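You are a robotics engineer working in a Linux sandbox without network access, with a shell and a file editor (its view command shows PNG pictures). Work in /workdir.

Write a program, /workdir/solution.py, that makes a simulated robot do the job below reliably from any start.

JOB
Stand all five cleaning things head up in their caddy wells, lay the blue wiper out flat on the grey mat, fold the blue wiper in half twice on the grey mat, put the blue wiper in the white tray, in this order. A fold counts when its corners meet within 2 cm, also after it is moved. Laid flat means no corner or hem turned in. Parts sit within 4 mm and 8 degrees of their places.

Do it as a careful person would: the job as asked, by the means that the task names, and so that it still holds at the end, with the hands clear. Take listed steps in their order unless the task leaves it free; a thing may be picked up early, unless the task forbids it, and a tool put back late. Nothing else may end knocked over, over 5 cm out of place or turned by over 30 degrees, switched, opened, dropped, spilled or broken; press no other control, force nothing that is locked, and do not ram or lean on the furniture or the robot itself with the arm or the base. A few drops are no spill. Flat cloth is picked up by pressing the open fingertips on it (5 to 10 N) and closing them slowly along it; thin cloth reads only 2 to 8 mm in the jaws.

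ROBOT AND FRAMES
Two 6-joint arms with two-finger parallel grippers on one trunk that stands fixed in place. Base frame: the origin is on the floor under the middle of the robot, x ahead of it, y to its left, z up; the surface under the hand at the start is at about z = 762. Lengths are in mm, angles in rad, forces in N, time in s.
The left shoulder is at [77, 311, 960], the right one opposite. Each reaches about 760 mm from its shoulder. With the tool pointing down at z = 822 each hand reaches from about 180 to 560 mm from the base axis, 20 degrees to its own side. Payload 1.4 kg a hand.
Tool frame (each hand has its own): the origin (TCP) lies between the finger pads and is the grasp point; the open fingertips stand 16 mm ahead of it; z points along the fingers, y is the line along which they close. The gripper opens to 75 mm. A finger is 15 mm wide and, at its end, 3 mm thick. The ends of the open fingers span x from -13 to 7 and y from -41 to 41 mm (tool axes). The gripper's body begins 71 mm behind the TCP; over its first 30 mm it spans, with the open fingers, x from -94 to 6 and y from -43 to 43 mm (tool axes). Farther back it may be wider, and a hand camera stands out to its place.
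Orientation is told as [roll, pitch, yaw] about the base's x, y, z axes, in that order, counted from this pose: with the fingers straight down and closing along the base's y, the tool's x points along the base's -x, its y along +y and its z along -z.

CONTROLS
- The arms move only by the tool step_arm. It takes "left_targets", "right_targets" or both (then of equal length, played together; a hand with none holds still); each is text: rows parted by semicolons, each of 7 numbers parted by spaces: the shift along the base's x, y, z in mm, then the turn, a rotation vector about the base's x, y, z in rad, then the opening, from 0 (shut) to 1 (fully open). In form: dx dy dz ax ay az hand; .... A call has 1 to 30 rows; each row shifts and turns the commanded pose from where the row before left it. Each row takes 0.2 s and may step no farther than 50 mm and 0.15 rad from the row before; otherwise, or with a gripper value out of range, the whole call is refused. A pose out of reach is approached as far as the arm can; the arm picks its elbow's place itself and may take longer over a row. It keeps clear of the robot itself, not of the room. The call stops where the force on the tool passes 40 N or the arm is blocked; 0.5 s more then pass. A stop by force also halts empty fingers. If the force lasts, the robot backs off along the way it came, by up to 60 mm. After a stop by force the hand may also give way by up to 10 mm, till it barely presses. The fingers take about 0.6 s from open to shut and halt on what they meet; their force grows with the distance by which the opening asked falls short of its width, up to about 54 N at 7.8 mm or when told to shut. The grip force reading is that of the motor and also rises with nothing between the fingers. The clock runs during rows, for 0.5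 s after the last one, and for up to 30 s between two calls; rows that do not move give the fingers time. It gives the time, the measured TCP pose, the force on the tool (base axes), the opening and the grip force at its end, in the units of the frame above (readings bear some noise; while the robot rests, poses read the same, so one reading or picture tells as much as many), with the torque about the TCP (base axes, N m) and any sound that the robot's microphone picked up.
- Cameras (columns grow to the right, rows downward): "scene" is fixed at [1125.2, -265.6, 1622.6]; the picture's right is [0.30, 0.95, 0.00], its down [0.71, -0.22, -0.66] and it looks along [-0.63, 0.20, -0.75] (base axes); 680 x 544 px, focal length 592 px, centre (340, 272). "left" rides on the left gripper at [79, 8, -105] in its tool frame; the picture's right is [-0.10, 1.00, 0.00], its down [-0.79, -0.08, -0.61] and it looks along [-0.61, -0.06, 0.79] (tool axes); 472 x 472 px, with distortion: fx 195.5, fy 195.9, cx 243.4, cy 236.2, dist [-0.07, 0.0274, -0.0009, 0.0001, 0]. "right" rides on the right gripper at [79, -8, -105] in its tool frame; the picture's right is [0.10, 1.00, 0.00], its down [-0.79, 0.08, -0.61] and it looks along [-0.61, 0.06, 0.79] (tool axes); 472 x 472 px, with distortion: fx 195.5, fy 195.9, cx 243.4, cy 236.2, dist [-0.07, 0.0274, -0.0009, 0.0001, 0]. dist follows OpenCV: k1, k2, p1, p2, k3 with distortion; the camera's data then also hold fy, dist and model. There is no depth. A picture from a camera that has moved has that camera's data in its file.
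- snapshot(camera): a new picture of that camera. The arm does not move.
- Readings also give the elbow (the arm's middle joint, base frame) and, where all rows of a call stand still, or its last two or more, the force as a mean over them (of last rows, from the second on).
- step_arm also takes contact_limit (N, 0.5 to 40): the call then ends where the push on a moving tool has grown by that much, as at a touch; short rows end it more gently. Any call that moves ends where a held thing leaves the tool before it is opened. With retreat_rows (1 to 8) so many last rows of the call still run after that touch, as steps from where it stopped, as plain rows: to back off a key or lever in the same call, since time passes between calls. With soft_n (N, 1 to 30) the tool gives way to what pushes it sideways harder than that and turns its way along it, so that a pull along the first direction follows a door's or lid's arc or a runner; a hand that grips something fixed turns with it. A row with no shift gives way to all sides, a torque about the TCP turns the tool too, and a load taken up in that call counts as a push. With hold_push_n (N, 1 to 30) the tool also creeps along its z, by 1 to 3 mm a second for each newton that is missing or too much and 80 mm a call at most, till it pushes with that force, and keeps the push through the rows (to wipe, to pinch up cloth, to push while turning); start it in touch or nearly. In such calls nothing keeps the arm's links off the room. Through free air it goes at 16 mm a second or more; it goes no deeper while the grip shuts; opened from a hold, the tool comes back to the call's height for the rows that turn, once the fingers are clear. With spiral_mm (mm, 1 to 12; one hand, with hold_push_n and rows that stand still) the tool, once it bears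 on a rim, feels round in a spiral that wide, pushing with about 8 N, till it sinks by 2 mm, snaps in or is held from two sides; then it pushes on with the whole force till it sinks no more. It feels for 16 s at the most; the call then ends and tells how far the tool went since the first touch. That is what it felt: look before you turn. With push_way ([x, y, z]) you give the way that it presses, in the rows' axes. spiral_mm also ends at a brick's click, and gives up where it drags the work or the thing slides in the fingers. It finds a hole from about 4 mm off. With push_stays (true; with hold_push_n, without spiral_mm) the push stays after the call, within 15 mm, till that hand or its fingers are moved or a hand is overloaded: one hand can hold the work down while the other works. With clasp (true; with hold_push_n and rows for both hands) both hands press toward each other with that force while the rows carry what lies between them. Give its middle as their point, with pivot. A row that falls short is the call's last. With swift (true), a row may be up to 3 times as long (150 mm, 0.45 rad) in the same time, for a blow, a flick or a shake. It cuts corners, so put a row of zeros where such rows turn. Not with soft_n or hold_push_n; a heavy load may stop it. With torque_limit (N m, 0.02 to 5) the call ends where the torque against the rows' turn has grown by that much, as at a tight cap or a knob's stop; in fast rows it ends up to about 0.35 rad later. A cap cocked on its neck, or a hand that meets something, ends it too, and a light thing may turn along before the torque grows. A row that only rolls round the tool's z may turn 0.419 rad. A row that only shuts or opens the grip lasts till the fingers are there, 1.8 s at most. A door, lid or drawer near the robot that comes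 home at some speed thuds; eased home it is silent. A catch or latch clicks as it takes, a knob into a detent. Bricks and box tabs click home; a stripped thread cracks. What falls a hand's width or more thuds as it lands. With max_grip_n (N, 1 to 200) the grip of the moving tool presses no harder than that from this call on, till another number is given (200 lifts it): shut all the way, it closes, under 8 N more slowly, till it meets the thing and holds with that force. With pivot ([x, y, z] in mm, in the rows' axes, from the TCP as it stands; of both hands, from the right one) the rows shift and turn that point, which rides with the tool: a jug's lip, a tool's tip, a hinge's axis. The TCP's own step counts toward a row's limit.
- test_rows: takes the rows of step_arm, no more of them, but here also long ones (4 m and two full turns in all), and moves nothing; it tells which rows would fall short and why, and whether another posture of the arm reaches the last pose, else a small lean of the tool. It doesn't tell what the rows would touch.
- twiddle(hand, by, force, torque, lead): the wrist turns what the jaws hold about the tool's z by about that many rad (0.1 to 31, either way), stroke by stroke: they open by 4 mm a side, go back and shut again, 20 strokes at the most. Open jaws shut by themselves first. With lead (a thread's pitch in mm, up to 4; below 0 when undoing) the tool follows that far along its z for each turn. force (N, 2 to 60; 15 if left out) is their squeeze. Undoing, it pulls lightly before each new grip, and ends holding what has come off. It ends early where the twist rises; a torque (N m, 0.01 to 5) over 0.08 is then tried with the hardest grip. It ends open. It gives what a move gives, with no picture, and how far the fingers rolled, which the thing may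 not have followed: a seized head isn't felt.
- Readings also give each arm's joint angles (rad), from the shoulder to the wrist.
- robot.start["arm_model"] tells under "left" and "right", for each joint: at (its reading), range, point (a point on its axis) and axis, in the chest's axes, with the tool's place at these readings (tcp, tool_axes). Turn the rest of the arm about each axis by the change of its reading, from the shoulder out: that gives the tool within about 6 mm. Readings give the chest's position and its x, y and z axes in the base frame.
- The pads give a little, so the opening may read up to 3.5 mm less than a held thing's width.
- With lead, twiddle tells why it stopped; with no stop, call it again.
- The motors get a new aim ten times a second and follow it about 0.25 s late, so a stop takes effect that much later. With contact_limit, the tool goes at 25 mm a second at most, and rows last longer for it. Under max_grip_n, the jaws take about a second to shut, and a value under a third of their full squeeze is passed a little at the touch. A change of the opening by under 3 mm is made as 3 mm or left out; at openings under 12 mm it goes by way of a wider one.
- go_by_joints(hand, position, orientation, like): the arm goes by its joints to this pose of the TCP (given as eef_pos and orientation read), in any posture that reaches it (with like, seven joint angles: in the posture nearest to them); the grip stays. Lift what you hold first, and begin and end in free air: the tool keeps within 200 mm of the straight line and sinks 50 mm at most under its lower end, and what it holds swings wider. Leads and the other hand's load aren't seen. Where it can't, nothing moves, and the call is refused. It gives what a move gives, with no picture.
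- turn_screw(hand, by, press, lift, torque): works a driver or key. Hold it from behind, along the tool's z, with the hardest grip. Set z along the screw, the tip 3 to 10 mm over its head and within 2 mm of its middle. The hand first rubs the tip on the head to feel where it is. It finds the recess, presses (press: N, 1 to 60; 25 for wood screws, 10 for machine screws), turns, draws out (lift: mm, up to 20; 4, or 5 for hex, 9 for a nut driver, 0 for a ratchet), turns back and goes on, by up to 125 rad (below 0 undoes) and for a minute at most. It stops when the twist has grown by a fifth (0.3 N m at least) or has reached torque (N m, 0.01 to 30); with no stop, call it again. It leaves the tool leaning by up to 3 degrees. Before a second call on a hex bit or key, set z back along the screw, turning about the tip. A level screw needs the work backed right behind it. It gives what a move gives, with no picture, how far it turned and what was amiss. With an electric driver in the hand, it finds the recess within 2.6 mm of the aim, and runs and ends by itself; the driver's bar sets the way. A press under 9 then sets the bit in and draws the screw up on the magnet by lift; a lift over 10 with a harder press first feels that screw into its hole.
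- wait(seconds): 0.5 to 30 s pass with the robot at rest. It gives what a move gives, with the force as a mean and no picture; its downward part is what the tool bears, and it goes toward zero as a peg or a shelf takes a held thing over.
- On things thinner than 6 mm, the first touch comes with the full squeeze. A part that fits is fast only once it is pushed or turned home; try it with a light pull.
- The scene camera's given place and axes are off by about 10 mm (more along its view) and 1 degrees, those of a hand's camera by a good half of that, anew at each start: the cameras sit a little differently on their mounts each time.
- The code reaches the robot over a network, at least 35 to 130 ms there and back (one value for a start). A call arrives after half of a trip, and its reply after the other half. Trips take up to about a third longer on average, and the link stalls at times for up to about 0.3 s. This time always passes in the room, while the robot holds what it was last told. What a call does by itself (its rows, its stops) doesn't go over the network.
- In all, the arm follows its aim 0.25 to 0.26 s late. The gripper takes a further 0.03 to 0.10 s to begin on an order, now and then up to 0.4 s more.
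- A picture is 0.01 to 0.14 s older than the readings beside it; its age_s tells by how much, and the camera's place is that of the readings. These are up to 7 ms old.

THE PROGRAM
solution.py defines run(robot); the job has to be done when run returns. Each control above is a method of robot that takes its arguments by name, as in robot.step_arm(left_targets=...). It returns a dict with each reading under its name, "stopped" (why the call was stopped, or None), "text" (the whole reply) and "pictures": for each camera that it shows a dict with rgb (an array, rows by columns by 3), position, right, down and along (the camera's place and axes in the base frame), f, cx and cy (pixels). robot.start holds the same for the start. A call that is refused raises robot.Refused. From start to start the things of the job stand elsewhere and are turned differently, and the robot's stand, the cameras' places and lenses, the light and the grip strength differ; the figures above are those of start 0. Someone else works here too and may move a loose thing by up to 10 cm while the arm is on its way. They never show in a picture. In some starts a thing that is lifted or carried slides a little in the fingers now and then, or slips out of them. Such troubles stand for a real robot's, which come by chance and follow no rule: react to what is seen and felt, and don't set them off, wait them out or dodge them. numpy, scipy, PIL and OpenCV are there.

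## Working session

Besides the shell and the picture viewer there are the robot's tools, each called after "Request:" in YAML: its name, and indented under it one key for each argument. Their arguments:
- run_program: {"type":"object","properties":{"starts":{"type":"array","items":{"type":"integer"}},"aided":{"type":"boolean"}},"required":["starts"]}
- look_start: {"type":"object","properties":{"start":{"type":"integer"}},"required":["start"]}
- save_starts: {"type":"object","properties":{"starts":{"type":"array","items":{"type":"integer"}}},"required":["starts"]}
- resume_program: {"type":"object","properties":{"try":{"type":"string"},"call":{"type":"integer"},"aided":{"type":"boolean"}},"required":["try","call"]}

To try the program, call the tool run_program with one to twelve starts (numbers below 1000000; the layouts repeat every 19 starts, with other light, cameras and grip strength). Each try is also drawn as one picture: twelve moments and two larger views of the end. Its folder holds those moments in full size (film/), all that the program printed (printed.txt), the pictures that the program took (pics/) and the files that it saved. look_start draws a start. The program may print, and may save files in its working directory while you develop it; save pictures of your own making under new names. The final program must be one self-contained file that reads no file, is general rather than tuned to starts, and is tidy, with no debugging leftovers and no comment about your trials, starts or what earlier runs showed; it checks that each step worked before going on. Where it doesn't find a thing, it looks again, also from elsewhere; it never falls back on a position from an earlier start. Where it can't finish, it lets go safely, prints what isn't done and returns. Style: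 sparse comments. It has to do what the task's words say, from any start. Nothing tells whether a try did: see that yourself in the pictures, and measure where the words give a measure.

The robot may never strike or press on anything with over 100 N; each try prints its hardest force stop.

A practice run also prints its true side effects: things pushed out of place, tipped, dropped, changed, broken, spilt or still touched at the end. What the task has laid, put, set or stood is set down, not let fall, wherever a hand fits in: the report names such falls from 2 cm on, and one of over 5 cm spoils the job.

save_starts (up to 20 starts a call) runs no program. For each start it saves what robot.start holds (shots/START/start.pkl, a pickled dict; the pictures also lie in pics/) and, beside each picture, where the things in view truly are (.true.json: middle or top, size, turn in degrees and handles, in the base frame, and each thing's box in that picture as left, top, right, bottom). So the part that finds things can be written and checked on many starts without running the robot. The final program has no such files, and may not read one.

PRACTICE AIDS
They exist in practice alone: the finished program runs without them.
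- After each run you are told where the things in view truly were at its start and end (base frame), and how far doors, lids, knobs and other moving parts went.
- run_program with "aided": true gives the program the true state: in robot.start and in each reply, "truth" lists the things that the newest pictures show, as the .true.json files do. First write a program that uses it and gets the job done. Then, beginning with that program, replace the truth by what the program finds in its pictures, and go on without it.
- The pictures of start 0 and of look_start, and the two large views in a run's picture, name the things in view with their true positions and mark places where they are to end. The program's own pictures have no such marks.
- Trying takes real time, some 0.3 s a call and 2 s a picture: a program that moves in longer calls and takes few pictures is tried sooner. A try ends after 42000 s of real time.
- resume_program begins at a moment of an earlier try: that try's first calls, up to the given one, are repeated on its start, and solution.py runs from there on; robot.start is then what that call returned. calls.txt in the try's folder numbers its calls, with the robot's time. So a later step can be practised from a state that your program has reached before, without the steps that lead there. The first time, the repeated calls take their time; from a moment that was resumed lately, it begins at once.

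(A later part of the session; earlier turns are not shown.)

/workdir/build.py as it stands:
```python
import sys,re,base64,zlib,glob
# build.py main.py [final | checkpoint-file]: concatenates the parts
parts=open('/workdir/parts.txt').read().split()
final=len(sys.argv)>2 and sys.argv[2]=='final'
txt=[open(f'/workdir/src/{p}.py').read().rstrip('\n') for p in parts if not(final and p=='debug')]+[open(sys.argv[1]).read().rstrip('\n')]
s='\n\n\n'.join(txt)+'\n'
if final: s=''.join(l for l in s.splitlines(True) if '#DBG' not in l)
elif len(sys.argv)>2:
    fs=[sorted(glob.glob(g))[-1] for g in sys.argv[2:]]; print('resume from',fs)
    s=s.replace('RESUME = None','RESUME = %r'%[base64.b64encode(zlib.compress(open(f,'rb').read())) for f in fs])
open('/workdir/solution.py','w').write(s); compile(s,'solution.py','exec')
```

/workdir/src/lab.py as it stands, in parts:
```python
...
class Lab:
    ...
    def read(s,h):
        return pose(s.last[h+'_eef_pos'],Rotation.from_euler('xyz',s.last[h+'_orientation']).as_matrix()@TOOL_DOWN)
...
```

Request:
run_program:
  starts: [332,333,334,335,336,337,338,339,340,341,342,343]
  aided: true

```text
start 332: the program ran to its end; ended at 323 s after 197 calls; force stops 0; side effects: none; picture: runs/155_start332/film.png
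truly, at the start (base frame, mm): cleaning caddy middle [579.0, 476.0, 778.0], turned 77.0 degrees; alcohol dispenser middle [437.0, 350.0, 806.0], turned -117.0 degrees; swab tube middle [455.0, 484.0, 803.0], turned -92.0 degrees; flux pen middle [294.0, 432.0, 777.0], turned 0.0 degrees; board brush middle [336.0, 425.0, 776.0], turned 0.0 degrees; cleaning gel bottle middle [435.0, 537.0, 804.0], turned -179.0 degrees; blue wiper middle [342.0, -263.0, 778.0], its own corners [[302.0, -216.0, 766.0], [286.0, -331.0, 761.0], [356.0, -329.0, 803.0], [406.0, -142.0, 761.0]], 32% lying open; grey mat top [455.0, 100.0, 762.0], turned -90.0 degrees; wiper tray top [611.0, -239.0, 764.0], turned -89.0 degrees
truly, at the end (base frame, mm): cleaning caddy middle [578.0, 476.0, 778.0], turned 78.0 degrees; alcohol dispenser middle [561.0, 401.0, 812.0], turned -39.0 degrees; swab tube middle [574.0, 453.0, 809.0], turned -59.0 degrees; flux pen middle [581.0, 489.0, 826.0], turned 89.0 degrees; board brush middle [588.0, 523.0, 830.0], turned 78.0 degrees; cleaning gel bottle middle [596.0, 559.0, 810.0], turned -133.0 degrees; blue wiper middle [342.0, -263.0, 778.0], its own corners [[302.0, -216.0, 766.0], [286.0, -331.0, 761.0], [356.0, -329.0, 803.0], [406.0, -142.0, 761.0]], 32% lying open; grey mat top [455.0, 100.0, 762.0], turned -90.0 degrees; wiper tray top [611.0, -239.0, 764.0], turned -89.0 degrees; white plastic bag middle [681.0, 710.0, 788.0]
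Not done: standing the cleaning things in their wells; laying the blue wiper out flat; the first fold; the second fold; putting the blue wiper in the tray.

start 333: the program ran to its end; ended at 321 s after 198 calls; force stops 0; side effects: none; picture: runs/155_start333/film.png
truly, at the start (base frame, mm): cleaning caddy middle [661.0, 266.0, 779.0], turned 94.0 degrees; alcohol dispenser middle [456.0, 257.0, 806.0], turned -16.0 degrees; swab tube middle [484.0, 482.0, 803.0], turned 68.0 degrees; flux pen middle [294.0, 332.0, 777.0], turned 0.0 degrees; board brush middle [344.0, 331.0, 776.0], turned 5.0 degrees; cleaning gel bottle middle [520.0, 406.0, 804.0], turned 41.0 degrees; blue wiper middle [315.0, -343.0, 777.0], its own corners [[275.0, -294.0, 761.0], [264.0, -423.0, 761.0], [301.0, -407.0, 786.0], [389.0, -263.0, 761.0]], 28% lying open; grey mat top [455.0, 0.0, 762.0], turned -90.0 degrees; wiper tray top [613.0, -331.0, 764.0], turned -87.0 degrees; white tray middle [613.0, -331.0, 772.0], turned -87.0 degrees
truly, at the end (base frame, mm): cleaning caddy middle [655.0, 266.0, 779.0], turned 91.0 degrees; alcohol dispenser middle [657.0, 190.0, 814.0], turned 48.0 degrees; swab tube middle [655.0, 242.0, 811.0], turned 23.0 degrees; flux pen middle [654.0, 281.0, 827.0], turned -48.0 degrees; board brush middle [655.0, 315.0, 831.0], turned 91.0 degrees; cleaning gel bottle middle [654.0, 353.0, 810.0], turned 115.0 degrees; blue wiper middle [315.0, -343.0, 777.0], its own corners [[275.0, -294.0, 761.0], [264.0, -423.0, 761.0], [301.0, -407.0, 786.0], [389.0, -263.0, 761.0]], 28% lying open; grey mat top [455.0, 0.0, 762.0], turned -90.0 degrees; wiper tray top [613.0, -331.0, 764.0], turned -87.0 degrees; white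 plastic bag middle [681.0, 611.0, 788.0]; cloth pouch middle [786.0, 561.0, 780.0]; white tray middle [613.0, -331.0, 772.0], turned -87.0 degrees
Not done: standing the cleaning things in their wells; laying the blue wiper out flat; the first fold; the second fold; putting the blue wiper in the tray.

start 334: the program ran to its end; ended at 373 s after 230 calls; force stops 0; side effects: none; picture: runs/155_start334/film.png
truly, at the start (base frame, mm): cleaning caddy middle [492.0, 382.0, 778.0], turned 67.0 degrees; alcohol dispenser middle [364.0, 258.0, 806.0], turned -100.0 degrees; swab tube middle [304.0, 431.0, 803.0], turned -24.0 degrees; flux pen middle [219.0, 330.0, 767.0], turned 1.0 degrees; board brush middle [283.0, 328.0, 776.0], turned 0.0 degrees; cleaning gel bottle middle [333.0, 349.0, 804.0], turned -27.0 degrees; blue wiper middle [271.0, -345.0, 782.0], its own corners [[197.0, -320.0, 761.0], [282.0, -421.0, 776.0], [302.0, -406.0, 780.0], [289.0, -250.0, 762.0]], 27% lying open; grey mat top [405.0, 0.0, 762.0], turned -90.0 degrees; wiper tray top [629.0, -330.0, 764.0], turned -85.0 degrees; white tray middle [629.0, -330.0, 772.0], turned -85.0 degrees; white plastic bag middle [631.0, 611.0, 788.0]
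truly, at the end (base frame, mm): cleaning caddy middle [491.0, 382.0, 778.0], turned 67.0 degrees; alcohol dispenser middle [461.0, 313.0, 812.0], turned 72.0 degrees; swab tube middle [482.0, 360.0, 809.0], turned -63.0 degrees; flux pen middle [496.0, 395.0, 826.0], turned 70.0 degrees; board brush middle [511.0, 426.0, 830.0], turned 67.0 degrees; cleaning gel bottle middle [524.0, 461.0, 810.0], turned 84.0 degrees; blue wiper middle [271.0, -345.0, 782.0], its own corners [[197.0, -320.0, 761.0], [282.0, -421.0, 776.0], [302.0, -406.0, 780.0], [289.0, -250.0, 762.0]], 27% lying open; grey mat top [405.0, 0.0, 762.0], turned -90.0 degrees; wiper tray top [629.0, -330.0, 764.0], turned -85.0 degrees; white plastic bag middle [631.0, 611.0, 788.0]; cloth pouch middle [736.0, 561.0, 780.0]
Not done: standing the cleaning things in their wells; laying the blue wiper out flat; the first fold; the second fold; putting the blue wiper in the tray.

start 335: the program ran to its end; ended at 421 s after 245 calls; force stops 0; side effects: none; picture: runs/155_start335/film.png
truly, at the start (base frame, mm): cleaning caddy middle [523.0, 305.0, 778.0], turned 11.0 degrees; alcohol dispenser middle [367.0, 309.0, 806.0], turned -94.0 degrees; swab tube middle [335.0, 511.0, 803.0], turned 27.0 degrees; flux pen middle [207.0, 398.0, 767.0], turned 1.0 degrees; board brush middle [283.0, 380.0, 776.0], turned 1.0 degrees; cleaning gel bottle middle [512.0, 434.0, 804.0], turned -21.0 degrees; blue wiper middle [291.0, -291.0, 780.0], its own corners [[228.0, -257.0, 761.0], [277.0, -384.0, 767.0], [318.0, -355.0, 779.0], [305.0, -166.0, 761.0]], 27% lying open; grey mat top [405.0, 50.0, 762.0], turned -90.0 degrees; wiper tray top [582.0, -269.0, 764.0], turned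 -82.0 degrees; white tray middle [582.0, -269.0, 772.0], turned -82.0 degrees
truly, at the end (base frame, mm): cleaning caddy middle [521.0, 305.0, 778.0], turned 11.0 degrees; alcohol dispenser middle [446.0, 291.0, 812.0], turned -37.0 degrees; swab tube middle [497.0, 300.0, 809.0], turned -51.0 degrees; flux pen middle [535.0, 308.0, 826.0], turned 27.0 degrees; board brush middle [569.0, 315.0, 830.0], turned 11.0 degrees; cleaning gel bottle middle [606.0, 322.0, 810.0], turned 36.0 degrees; blue wiper middle [291.0, -291.0, 780.0], its own corners [[228.0, -257.0, 761.0], [277.0, -384.0, 767.0], [318.0, -355.0, 779.0], [305.0, -166.0, 761.0]], 27% lying open; grey mat top [405.0, 50.0, 762.0], turned -90.0 degrees; wiper tray top [582.0, -269.0, 764.0], turned -82.0 degrees; white plastic bag middle [631.0, 660.0, 788.0]; cloth pouch middle [736.0, 611.0, 780.0]; bench wiper middle [849.0, 201.0, 763.0], its own corners [[1036.0, 56.0, 763.0], [993.0, 377.0, 765.0], [673.0, 340.0, 763.0], [715.0, 20.0, 764.0]], 100% lying open; white tray middle [582.0, -269.0, 772.0], turned -82.0 degrees
Setback: the flux pen isn't where it was seen.
Not done: standing the cleaning things in their wells; laying the blue wiper out flat; the first fold; the second fold; putting the blue wiper in the tray.

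start 336: the program ran to its end; ended at 333 s after 210 calls; force stops 0; side effects: none; picture: runs/155_start336/film.png
truly, at the start (base frame, mm): cleaning caddy middle [658.0, 316.0, 778.0], turned -65.0 degrees; alcohol dispenser middle [515.0, 245.0, 806.0], turned -79.0 degrees; swab tube middle [537.0, 345.0, 803.0], turned 89.0 degrees; flux pen middle [469.0, 361.0, 767.0], turned -5.0 degrees; board brush middle [381.0, 330.0, 776.0], turned -2.0 degrees; cleaning gel bottle middle [382.0, 481.0, 804.0], turned 139.0 degrees; blue wiper middle [385.0, -301.0, 778.0], its own corners [[336.0, -234.0, 761.0], [346.0, -344.0, 770.0], [442.0, -408.0, 760.0], [436.0, -193.0, 763.0]], 35% lying open; grey mat top [505.0, 0.0, 762.0], turned -90.0 degrees; wiper tray top [698.0, -326.0, 764.0], turned -97.0 degrees
truly, at the end (base frame, mm): cleaning caddy middle [655.0, 315.0, 778.0], turned -65.0 degrees; alcohol dispenser middle [622.0, 385.0, 812.0], turned -114.0 degrees; swab tube middle [644.0, 337.0, 809.0], turned 53.0 degrees; flux pen middle [661.0, 303.0, 826.0], turned 53.0 degrees; board brush middle [675.0, 272.0, 830.0], turned 115.0 degrees; cleaning gel bottle middle [693.0, 237.0, 810.0], turned -164.0 degrees; blue wiper middle [385.0, -301.0, 778.0], its own corners [[336.0, -234.0, 761.0], [346.0, -344.0, 770.0], [442.0, -408.0, 760.0], [436.0, -193.0, 763.0]], 35% lying open; grey mat top [505.0, 0.0, 762.0], turned -90.0 degrees; wiper tray top [698.0, -326.0, 764.0], turned -97.0 degrees; white plastic bag middle [731.0, 610.0, 788.0]
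Not done: standing the cleaning things in their wells; laying the blue wiper out flat; the first fold; the second fold; putting the blue wiper in the tray.

start 337: the program ran to its end; ended at 381 s after 224 calls; force stops 0; side effects: none; picture: runs/155_start337/film.png
truly, at the start (base frame, mm): cleaning caddy middle [557.0, 334.0, 778.0], turned 179.0 degrees; alcohol dispenser middle [379.0, 301.0, 806.0], turned -99.0 degrees; swab tube middle [296.0, 476.0, 803.0], turned 164.0 degrees; flux pen middle [244.0, 369.0, 777.0], turned 177.0 degrees; board brush middle [286.0, 376.0, 776.0], turned 0.0 degrees; cleaning gel bottle middle [504.0, 455.0, 804.0], turned 35.0 degrees; blue wiper middle [306.0, -258.0, 781.0], its own corners [[251.0, -201.0, 763.0], [284.0, -330.0, 765.0], [308.0, -309.0, 803.0], [363.0, -161.0, 761.0]], 25% lying open; grey mat top [405.0, 50.0, 762.0], turned -90.0 degrees; wiper tray top [571.0, -282.0, 764.0], turned -89.0 degrees; white tray middle [571.0, -282.0, 772.0], turned -89.0 degrees
truly, at the end (base frame, mm): cleaning caddy middle [556.0, 335.0, 778.0], turned 179.0 degrees; alcohol dispenser middle [631.0, 334.0, 812.0], turned 171.0 degrees; swab tube middle [580.0, 334.0, 809.0], turned -169.0 degrees; flux pen middle [542.0, 335.0, 826.0], turned -32.0 degrees; board brush middle [507.0, 335.0, 830.0], turned 179.0 degrees; cleaning gel bottle middle [470.0, 336.0, 810.0], turned -177.0 degrees; blue wiper middle [306.0, -258.0, 781.0], its own corners [[251.0, -201.0, 763.0], [284.0, -330.0, 765.0], [308.0, -309.0, 803.0], [363.0, -161.0, 761.0]], 25% lying open; grey mat top [405.0, 50.0, 762.0], turned -90.0 degrees; wiper tray top [571.0, -282.0, 764.0], turned -89.0 degrees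; white plastic bag middle [631.0, 661.0, 788.0]; cloth pouch middle [736.0, 611.0, 780.0]; white tray middle [571.0, -282.0, 772.0], turned -89.0 degrees; bench wiper middle [849.0, 201.0, 763.0], its own corners [[1036.0, 56.0, 763.0], [993.0, 377.0, 765.0], [673.0, 341.0, 763.0], [715.0, 20.0, 764.0]], 100% lying open
Setback: the fingers missed the flux pen.
Not done: standing the cleaning things in their wells; laying the blue wiper out flat; the first fold; the second fold; putting the blue wiper in the tray.

start 338: the program ran to its end; ended at 328 s after 197 calls; force stops 0; side effects: none; picture: runs/155_start338/film.png
truly, at the start (base frame, mm): cleaning caddy middle [617.0, 395.0, 778.0], turned 130.0 degrees; alcohol dispenser middle [475.0, 301.0, 806.0], turned 15.0 degrees; swab tube middle [408.0, 381.0, 803.0], turned -45.0 degrees; flux pen middle [239.0, 391.0, 768.0], turned -177.0 degrees; board brush middle [336.0, 375.0, 776.0], turned 0.0 degrees; cleaning gel bottle middle [382.0, 292.0, 804.0], turned -23.0 degrees; blue wiper middle [341.0, -325.0, 781.0], its own corners [[267.0, -278.0, 763.0], [291.0, -400.0, 771.0], [373.0, -373.0, 772.0], [370.0, -211.0, 761.0]], 28% lying open; grey mat top [455.0, 50.0, 762.0], turned -90.0 degrees; wiper tray top [669.0, -261.0, 764.0], turned -88.0 degrees
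truly, at the end (base frame, mm): cleaning caddy middle [610.0, 391.0, 778.0], turned 128.0 degrees; alcohol dispenser middle [657.0, 332.0, 812.0], turned 71.0 degrees; swab tube middle [626.0, 372.0, 809.0], turned -114.0 degrees; flux pen middle [601.0, 403.0, 826.0], turned -151.0 degrees; board brush middle [581.0, 430.0, 830.0], turned 127.0 degrees; cleaning gel bottle middle [557.0, 459.0, 810.0], turned 46.0 degrees; blue wiper middle [341.0, -325.0, 781.0], its own corners [[267.0, -278.0, 763.0], [291.0, -400.0, 771.0], [373.0, -373.0, 772.0], [370.0, -211.0, 761.0]], 28% lying open; grey mat top [455.0, 50.0, 762.0], turned -90.0 degrees; wiper tray top [669.0, -261.0, 764.0], turned -88.0 degrees; white plastic bag middle [681.0, 660.0, 788.0]; cloth pouch middle [786.0, 611.0, 780.0]
Not done: standing the cleaning things in their wells; laying the blue wiper out flat; the first fold; the second fold; putting the blue wiper in the tray.

start 339: the program ran to its end; ended at 323 s after 199 calls; force stops 0; side effects: none; picture: runs/155_start339/film.png
truly, at the start (base frame, mm): cleaning caddy middle [650.0, 264.0, 778.0], turned -40.0 degrees; alcohol dispenser middle [470.0, 150.0, 806.0], turned -97.0 degrees; swab tube middle [450.0, 335.0, 803.0], turned 86.0 degrees; flux pen middle [345.0, 228.0, 777.0], turned 0.0 degrees; board brush middle [386.0, 226.0, 776.0], turned 0.0 degrees; cleaning gel bottle middle [448.0, 217.0, 804.0], turned 139.0 degrees; blue wiper middle [395.0, -436.0, 780.0], its own corners [[340.0, -368.0, 761.0], [327.0, -489.0, 783.0], [388.0, -508.0, 766.0], [476.0, -382.0, 761.0]], 28% lying open; grey mat top [505.0, -100.0, 762.0], turned -90.0 degrees; wiper tray top [650.0, -425.0,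 764.0], turned -90.0 degrees
truly, at the end (base frame, mm): cleaning caddy middle [649.0, 264.0, 778.0], turned -40.0 degrees; alcohol dispenser middle [590.0, 313.0, 812.0], turned -150.0 degrees; swab tube middle [630.0, 279.0, 809.0], turned 92.0 degrees; flux pen middle [659.0, 255.0, 826.0], turned -27.0 degrees; board brush middle [685.0, 233.0, 830.0], turned 140.0 degrees; cleaning gel bottle middle [715.0, 208.0, 810.0], turned 98.0 degrees; blue wiper middle [395.0, -436.0, 780.0], its own corners [[340.0, -368.0, 761.0], [327.0, -489.0, 783.0], [388.0, -508.0, 766.0], [476.0, -382.0, 761.0]], 28% lying open; grey mat top [505.0, -100.0, 762.0], turned -90.0 degrees; wiper tray top [650.0, -425.0, 764.0], turned -90.0 degrees; white plastic bag middle [731.0, 511.0, 788.0]; cloth pouch middle [836.0, 461.0, 780.0]
Not done: standing the cleaning things in their wells; laying the blue wiper out flat; the first fold; the second fold; putting the blue wiper in the tray.

start 340: the program ran to its end; ended at 321 s after 200 calls; force stops 0; side effects: none; picture: runs/155_start340/film.png
truly, at the start (base frame, mm): cleaning caddy middle [456.0, 339.0, 778.0], turned 88.0 degrees; alcohol dispenser middle [394.0, 190.0, 806.0], turned -91.0 degrees; swab tube middle [284.0, 405.0, 803.0], turned 19.0 degrees; flux pen middle [245.0, 265.0, 777.0], turned 1.0 degrees; board brush middle [286.0, 275.0, 776.0], turned 0.0 degrees; cleaning gel bottle middle [368.0, 380.0, 804.0], turned -36.0 degrees; blue wiper middle [293.0, -407.0, 778.0], its own corners [[226.0, -347.0, 761.0], [224.0, -482.0, 761.0], [288.0, -470.0, 781.0], [393.0, -310.0, 761.0]], 30% lying open; grey mat top [405.0, -50.0, 762.0], turned -90.0 degrees; wiper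 tray top [588.0, -368.0, 764.0], turned -82.0 degrees; white tray middle [588.0, -368.0, 772.0], turned -82.0 degrees
truly, at the end (base frame, mm): cleaning caddy middle [454.0, 339.0, 778.0], turned 88.0 degrees; alcohol dispenser middle [452.0, 263.0, 812.0], turned -169.0 degrees; swab tube middle [453.0, 315.0, 809.0], turned 121.0 degrees; flux pen middle [455.0, 353.0, 826.0], turned 25.0 degrees; board brush middle [457.0, 386.0, 830.0], turned 88.0 degrees; cleaning gel bottle middle [457.0, 424.0, 810.0], turned -84.0 degrees; blue wiper middle [293.0, -407.0, 778.0], its own corners [[226.0, -347.0, 761.0], [224.0, -482.0, 761.0], [288.0, -470.0, 781.0], [393.0, -310.0, 761.0]], 30% lying open; grey mat top [405.0, -50.0, 762.0], turned -90.0 degrees; wiper tray top [588.0, -368.0, 764.0], turned -82.0 degrees; white plastic bag middle [631.0, 560.0, 788.0]; cloth pouch middle [736.0, 511.0, 780.0]; white tray middle [588.0, -368.0, 772.0], turned -82.0 degrees; red-handled pick middle [839.0, 528.0, 765.0], turned 90.0 degrees
Not done: standing the cleaning things in their wells; laying the blue wiper out flat; the first fold; the second fold; putting the blue wiper in the tray.

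start 341: the program ran to its end; ended at 474 s after 281 calls; force stops 0; side effects: none; picture: runs/155_start341/film.png
truly, at the start (base frame, mm): cleaning caddy middle [602.0, 141.0, 778.0], turned 5.0 degrees; alcohol dispenser middle [447.0, 157.0, 806.0], turned -103.0 degrees; swab tube middle [250.0, 204.0, 803.0], turned 105.0 degrees; flux pen middle [294.0, 232.0, 777.0], turned 0.0 degrees; board brush middle [336.0, 225.0, 776.0], turned 0.0 degrees; cleaning gel bottle middle [555.0, 218.0, 804.0], turned -17.0 degrees; blue wiper middle [324.0, -412.0, 777.0], its own corners [[278.0, -359.0, 761.0], [263.0, -479.0, 793.0], [315.0, -481.0, 766.0], [412.0, -351.0, 761.0]], 29% lying open; grey mat top [455.0, -100.0, 762.0], turned -90.0 degrees; wiper tray top [618.0, -421.0, 764.0], turned -95.0 degrees; white tray middle [618.0, -421.0, 772.0], turned -95.0 degrees; white plastic bag middle [681.0, 510.0, 788.0]
truly, at the end (base frame, mm): cleaning caddy middle [601.0, 142.0, 778.0], turned 5.0 degrees; alcohol dispenser middle [525.0, 134.0, 812.0], turned -54.0 degrees; swab tube middle [577.0, 139.0, 809.0], turned 154.0 degrees; flux pen middle [615.0, 143.0, 826.0], turned -58.0 degrees; board brush middle [648.0, 147.0, 830.0], turned 6.0 degrees; cleaning gel bottle middle [687.0, 150.0, 810.0], turned -28.0 degrees; blue wiper middle [324.0, -412.0, 777.0], its own corners [[278.0, -359.0, 761.0], [263.0, -479.0, 793.0], [315.0, -481.0, 766.0], [412.0, -351.0, 761.0]], 29% lying open; grey mat top [455.0, -100.0, 762.0], turned -90.0 degrees; wiper tray top [618.0, -421.0, 764.0], turned -95.0 degrees; white plastic bag middle [681.0, 510.0, 788.0]; cloth pouch middle [786.0, 461.0, 780.0]; white tray middle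 [618.0, -421.0, 772.0], turned -95.0 degrees
Setback: the fingers missed the flux pen.
Not done: standing the cleaning things in their wells; laying the blue wiper out flat; the first fold; the second fold; putting the blue wiper in the tray.

start 342: the program ran to its end; ended at 340 s after 231 calls; force stops 0; side effects: none; picture: runs/155_start342/film.png
truly, at the start (base frame, mm): cleaning caddy middle [390.0, 441.0, 778.0], turned -166.0 degrees; alcohol dispenser middle [415.0, 205.0, 806.0], turned 11.0 degrees; swab tube middle [405.0, 326.0, 803.0], turned 45.0 degrees; flux pen middle [266.0, 281.0, 767.0], turned 1.0 degrees; board brush middle [335.0, 279.0, 776.0], turned 3.0 degrees; cleaning gel bottle middle [536.0, 252.0, 804.0], turned 68.0 degrees; blue wiper middle [355.0, -339.0, 783.0], its own corners [[290.0, -286.0, 769.0], [348.0, -405.0, 761.0], [368.0, -409.0, 761.0], [383.0, -223.0, 763.0]], 27% lying open; grey mat top [455.0, -50.0, 762.0], turned -90.0 degrees; wiper tray top [600.0, -375.0, 764.0], turned -90.0 degrees; white tray middle [600.0, -375.0, 772.0], turned -90.0 degrees
truly, at the end (base frame, mm): cleaning caddy middle [390.0, 441.0, 778.0], turned -166.0 degrees; alcohol dispenser middle [463.0, 458.0, 812.0], turned -34.0 degrees; swab tube middle [413.0, 446.0, 809.0], turned 61.0 degrees; flux pen middle [376.0, 437.0, 826.0], turned -31.0 degrees; board brush middle [343.0, 429.0, 830.0], turned -166.0 degrees; cleaning gel bottle middle [306.0, 420.0, 810.0], turned 53.0 degrees; blue wiper middle [355.0, -339.0, 783.0], its own corners [[290.0, -286.0, 769.0], [348.0, -405.0, 761.0], [368.0, -409.0, 761.0], [383.0, -223.0, 763.0]], 27% lying open; grey mat top [455.0, -50.0,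 762.0], turned -90.0 degrees; wiper tray top [600.0, -375.0, 764.0], turned -90.0 degrees; white plastic bag middle [681.0, 560.0, 788.0]; cloth pouch middle [786.0, 511.0, 780.0]; white tray middle [600.0, -375.0, 772.0], turned -90.0 degrees
Not done: standing the cleaning things in their wells; laying the blue wiper out flat; the first fold; the second fold; putting the blue wiper in the tray.

start 343: the program ran to its end; ended at 370 s after 231 calls; force stops 0; side effects: none; picture: runs/155_start343/film.png
truly, at the start (base frame, mm): cleaning caddy middle [528.0, 207.0, 779.0], turned 106.0 degrees; alcohol dispenser middle [410.0, 149.0, 806.0], turned -85.0 degrees; swab tube middle [412.0, 239.0, 803.0], turned -127.0 degrees; flux pen middle [236.0, 288.0, 767.0], turned 164.0 degrees; board brush middle [334.0, 226.0, 776.0], turned 0.0 degrees; cleaning gel bottle middle [347.0, 129.0, 804.0], turned -113.0 degrees; blue wiper middle [314.0, -442.0, 784.0], its own corners [[269.0, -380.0, 762.0], [291.0, -492.0, 772.0], [319.0, -508.0, 761.0], [362.0, -343.0, 761.0]], 23% lying open; grey mat top [455.0, -100.0, 762.0], turned -90.0 degrees; wiper tray top [635.0, -425.0, 764.0], turned -83.0 degrees; white tray middle [635.0, -425.0, 772.0], turned -83.0 degrees
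truly, at the end (base frame, mm): cleaning caddy middle [527.0, 208.0, 779.0], turned 106.0 degrees; alcohol dispenser middle [547.0, 135.0, 814.0], turned -113.0 degrees; swab tube middle [533.0, 186.0, 810.0], turned 174.0 degrees; flux pen middle [522.0, 222.0, 827.0], turned -80.0 degrees; board brush middle [513.0, 255.0, 831.0], turned 106.0 degrees; cleaning gel bottle middle [503.0, 291.0, 810.0], turned -157.0 degrees; blue wiper middle [314.0, -442.0, 784.0], its own corners [[269.0, -380.0, 762.0], [291.0, -492.0, 772.0], [319.0, -508.0, 761.0], [362.0, -343.0, 761.0]], 23% lying open; grey mat top [455.0, -100.0, 762.0], turned -90.0 degrees; wiper tray top [635.0, -425.0, 764.0], turned -83.0 degrees; white plastic bag middle [681.0, 510.0, 788.0]; cloth pouch middle [786.0, 461.0, 780.0]
Not done: standing the cleaning things in their wells; laying the blue wiper out flat; the first fold; the second fold; putting the blue wiper in the tray.
```

```bash
cd /workdir && python3 lt.py 155 2>&1 | tail -80
```

```text
332(L9): |63 bot |88 bru |113 pen |138 tub |163 dis rim[3,0,3] t323 LEFT [] seats ok
333(L10): |63 dis |88 tub cad[-6,-2,0] |113 pen |138 bot rim[3,1,7] |163 bru t321 LEFT [] seats ok
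334(L11): |63 bot |88 bru |114 pen>-0 b1.5 c5.3 stood[0,0,0] |146 pen |171 tub |196 dis t373 LEFT [] seats ok
335(L12): |63 bot |88 dis W5 home4 |114 bru |139 pen>-0 b1.5 c5.9 #143 !the flux pen isn't where it was seen |154 pen>-0 b1.5 c6.6 at[0,1,3] stood[0,0,0] |186 pen at[0,0,4] |211 tub t421 LEFT [] seats ok
336(L13): |63 tub rim[1,0,4] |88 dis rim[0,-1,3] |113 pen |138 bot rim[3,0,8] W8 |165 bru x t333 LEFT [] seats ok
337(L14): |63 dis |88 tub rim[3,0,6] |113 pen #122 !the fingers missed the flux pen |136 bot |163 pen |189 bru b0.9 c4.7 t380 LEFT [] seats ok
338(L15): |63 dis rim[4,0,6] |88 tub |113 bot rim[4,1,6] |138 pen |163 bru t328 LEFT [] seats ok
339(L16): |63 bot |88 bru rim[2,-1,3] home-4 |114 pen |140 tub |165 dis t323 LEFT [] seats ok
340(L17): |63 pen |89 tub |114 dis W3 |140 bot |165 bru t321 LEFT [] seats ok
341(L18): |60 bot |85 bru>1 b1.2 c6.9 stood[2,1,1] home4 |117 bru |142 pen>-0 b1.5 c5.0 (#146 confirm pen s0.68 f98 u0.70[2,1,14]) #151 !the fingers missed the flux pen |165 tub |190 dis |215 pen>0 b1.2 c4.7 stood[0,0,0] |247 pen t473 LEFT [] seats ok
342(L0): |63 pen>0 stood[0,0,0] |95 bot |120 pen |146 tub |171 dis |196 bru t339 LEFT [] seats ok
343(L1): |63 dis |88 tub |113 bot |138 pen>0 stood[0,0,0] |170 pen |195 bru t370 LEFT [] seats ok
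```

```bash
cd /workdir && cat m.sh && ./m.sh final && wc -l solution.py && python3 -m pyflakes solution.py 2>&1 | head; grep -n "DBG\|dbg\|truth\|open(" solution.py | head -20
```

```text
#!/bin/bash
# m.sh [final | checkpoints...] builds the real program (dev build unless final)
python3 /workdir/build.py /workdir/src/main.py "$@"
2678 solution.py
python3.13: No module named pyflakes
```

```bash
cd /workdir && ls *.py *.sh | tr '\n' ' '; echo; cat ua.py | head -60
```

```text
an1.py an2.py an3.py an4.py an5.py an6.py an7.py an8.py b.sh build.py cams.py cn.py cv.py dev.py e1.py e_150.py e_151.py e_152.py e_153.py e_154.py e_155.py e_156.py e_157.py ed.py exp_a.py exp_c.py exp_d.py exp_e.py exp_h.py exp_i.py exp_j.py exp_k.py exp_lib.py exp_m.py exp_p.py exp_r.py exp_s.py exp_t.py exp_u.py exp_w.py exp_x.py exp_y.py fake.py fl.sh fv.py k1.py k2.py k3.py k4.py k5.py kv.py l.sh lay_all.py lg.sh lg2.sh lt.py lv.py lv.sh lv2.py m.sh mont.py oc.py ov.py ov.sh p.sh probe.py pv.py s.sh sa.py sc.py sd.py sf.py sh.py show.py solution.py sp.py sp.sh sq.py st.py sv.py sv2.py sv3.py t_1.py t_10.py t_11.py t_12.py t_13.py t_14.py t_15.py t_16.py t_17.py t_18.py t_19.py t_2.py t_20.py t_21.py t_22.py t_23.py t_24.py t_25.py t_26.py t_27.py t_28.py t_29.py t_3.py t_30.py t_31.py t_32.py t_33.py t_34.py t_35.py t_36.py t_37.py t_38.py t_39.py t_4.py t_40.py t_41.py t_42.py t_43.py t_44.py t_45.py t_46.py t_47.py t_48.py t_49.py t_5.py t_50.py t_51.py t_52.py t_53.py t_54.py t_55.py t_56.py t_6.py t_7.py t_8.py t_9.py t_b.py t_c.py t_c2.py t_d.py t_e.py t_f.py t_h.py t_k.py t_l.py t_m.py t_p.py t_q.py t_r.py t_s.py t_u.py tf.sh tv.py ua.py uv.py v.py zv.py 
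# unaided pictures with the calibration of an aided run on the same start
exec(open('dev.py').read())
exec(open('fake.py').read().split("Sheet.refine=")[0].split("\n",1)[1])
def ua_rig(start,cal='146'): return fake_rig(sorted(glob.glob('runs/%s_start%d/cp_*found.pkl'%(cal,start)))[0])[0]
def ua_view(rig,run,n,gap=20):
    f=glob.glob('runs/%s/pics/%03d_*.png'%(run.replace('_','_start'),n))[0]; cam=f.split('_')[-1][:-4]
    v=View({**json.load(open(f[:-3]+'json')),'rgb':cv2.imread(f)[...,::-1]},rig.gains[cam]); v.name=cam
    if cam=='scene': v.pose=rig.scene_pose; return v
    a=rig.arms[cam]; v.tool=a.tool_at(a.chain.inverse(v.told@inv(a.mount))); v.pose=v.tool@a.true_mount()
    for c in (PALM,finger_corners(gap,-1),finger_corners(gap,1)): v.cover(apply(v.tool,c))
    return v
```

```bash
cd /workdir && cat > chk.py <<'EOF'
import ast, builtins, re, sys, symtable, collections
src=open('solution.py').read()
tree=ast.parse(src)
# undefined globals
top=set()
for n in tree.body:
    if isinstance(n,(ast.FunctionDef,ast.ClassDef)): top.add(n.name)
    elif isinstance(n,(ast.Import,ast.ImportFrom)):
        for a in n.names: top.add((a.asname or a.name).split('.')[0])
    else:
        for m in ast.walk(n):
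            if isinstance(m,ast.Name) and isinstance(m.ctx,ast.Store): top.add(m.id)
def walk(t):
    for s in t.get_symbols():
        if s.is_global() and s.is_referenced() and s.get_name() not in top and not hasattr(builtins,s.get_name()):
            print('undefined',s.get_name(),'in',t.get_name(),t.get_lineno())
        if t.get_type()=='function' and s.is_local() and not s.is_referenced() and not s.get_name().startswith('_') and s.get_name() not in('self','.0'):
            used=False
            def sub(c):
                return any((x.get_name()==s.get_name() and x.is_free()) for x in c.get_symbols()) or any(sub(d) for d in c.get_children())
            if not any(sub(c) for c in t.get_children()): print('unused local',s.get_name(),'in',t.get_name(),t.get_lineno())
    for c in t.get_children(): walk(c)
walk(symtable.symtable(src,'s','exec'))
words=collections.Counter(re.findall(r'[A-Za-z_]\w*',src))
for n in ast.walk(tree):
    if isinstance(n,(ast.FunctionDef,ast.ClassDef)) and words[n.name]==1 and n.name not in('run',) and not n.name.startswith('__'): print('unused def',n.name,n.lineno)
for n in top:
    if words[n]==1 and n!='run': print('unused top',n)
st=collections.Counter();ld=collections.Counter()
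for n in ast.walk(tree):
    if isinstance(n,ast.Attribute):
        (st if isinstance(n.ctx,ast.Store) else ld)[n.attr]+=1
for a in st:
    if not ld[a]: print('attr never read',a)
defs={n.name for n in ast.walk(tree) if isinstance(n,ast.FunctionDef)}
for n in ast.walk(tree):
    if isinstance(n,ast.Attribute) and isinstance(n.value,ast.Name) and n.value.id=='self' and isinstance(n.ctx,ast.Load) and n.attr not in st and n.attr not in defs and words[n.attr]<3:
        print('self attr maybe undefined',n.attr,n.lineno)
print('longest',max(len(l) for l in src.split('\n')),'comments',sum('#' in l for l in src.split('\n')))
for i,l in enumerate(src.split('\n')):
    if re.search(r'#|\bstart\s*\d|trial|TODO|print\(',l): print(i+1,l[:170])
EOF
python3 chk.py
```

```text
unused local pairs in cover 273
unused local solids in align 432
unused local gap in hand_balls 522
unused local gap in finger_corners 531
unused local way in finger_corners 531
unused local now in camera_spread 614
unused local near in calibrate 642
unused local twist in between 732
unused local first in play 794
unused local short in follow 821
unused local starts in plan 848
unused local gap in clearance 861
unused local skip in clearance 861
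unused local solids in clearance 861
unused local raised in travel 870
unused local within in settle 894
unused local rows in grip 910
unused local reach in register 964
unused local points in agreed 1025
unused local colour in agreed 1025
unused local views in support 1048
unused local poses in support 1048
unused local others in support 1048
unused local height in likely_poses 1062
unused local spots in likely_poses 1062
unused local rig in free_places 1177
unused local standing in free_places 1177
unused local leans in grasps 1189
unused local name in others 1321
unused local height in in_hand 1454
unused local low in let_go 1615
unused local yaws in choose 1831
unused local height in lower 1886
unused local lags in pinch 1893
unused local rows in pinch 1893
unused local pinch in pinch 1893
unused local about in route 1912
unused local done in carry 1915
unused local out in unpinch 1941
unused local ahead in path 1963
unused local way in tighten 1986
unused local sheet in lambda 2029
unused local span in poses 2102
unused local splays in poses 2102
unused local dx in genexpr 2114
unused local dy in genexpr 2114
unused local lag in iron 2175
unused local lags in press 2212
unused local done in smooth 2220
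unused local stroke in smooth 2220
unused local spots in abreast 2266
unused local held in abreast 2266
unused local x in lay_doubled 2274
unused local y in lay_doubled 2274
unused local end in lay 2276
unused local drag in hangs_free 2287
unused local left in slip_off 2305
unused local tip in lying_down 2442
unused local far_right in furrow 2446
unused local corners in fold_once 2451
unused local frame in lambda 2537
unused local pitch in scoop 2567
self attr maybe undefined LOOKS 1372
self attr maybe undefined MORE_LOOKS 1372
self attr maybe undefined JOINTS 99
self attr maybe undefined STIFFNESS 587
longest 158 comments 31
172 # Ranges of log(red / green), log(blue / green) and brightness, where the mat reads (140, 140, 140).
397             # A bright colour tints the black next to it.
426     # A pale thing's edge need not show against the mat.
437     # The last unknown is how many pixels outside the true outline the edges show.
478 # Each well's place along the caddy and its half size.
516 # A finger is a triangular plate. Along the tool's z: its far edge and its half thickness.
540     # Joint offsets, base shift and turn, camera shift and turn, sag, play.
643         # In the middle of its field the grasp point is read nearly right, however the hand is tilted.
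982             # The hand knows its place better than the scene camera knows the mat's.
1150 # The place is given in the caddy's frame; a move that doesn't go home ends on the mat.
1241         # The robot keeps its hand off the trunk as if the fingers were open.
1289         # On the mat the left hand can take a thing anew from a better side; the right one fetches what has strayed.
1433         # The jaws centre the thing and set it square to them.
1437         # Near the bench's edge the thing is carried inward at once.
1498             # What lies behind the thing can pass for its foot, so a slide has to show against another background as well.
1519         # At first there is room for a thing that has slid down on the way.
1542         # The pictures are least sure along the camera's sight.
1565             # Friction may have held the foot back from the wall.
1594             # A foot that meets the caddy too soon has slid down, or is farther from the camera than it seemed.
1655                     print(f"Setback: {trouble}.")
1693         # Behind the things, the outline is taken to run on.
1783 # The fingertips close along `out`; with a share of 1 only the finger on that side travels.
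1896         # Rows without any shift would wait for the fingers.
1927             # Rows that the robot can't reach are left out.
2016         # The broad sides of the fingers face away from the heap, or they would clamp its folds.
2147                     # The crease lies nearest, and a true corner has trailed farthest.
2248         # A corner that stands up looks blunter from its own side than from across the wiper.
2280                 # A corner hangs beyond each hand: the left one is trailed out sideways, the right one is kept off the mat.
2297         # A curled near corner would be tucked under, unless the hem comes down moving away from that side.
2300         # How far both hands lean inward in the air, where it makes the layers billow, and the left and the right one at the end.
2399                 print(f"Setback: {trouble}.")
2526         # Where even the outer corner falls short, the other one falls shorter.
2591         # The hand turns the packet so that its open edges trail, as far as the wrist allows.
2625                 print(f"Setback: {trouble}.")
2675         print(f"Stopped: {trouble}.")
2678     print("Not done: " + "; ".join(undone) + "." if undone else "The job is done.")
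```

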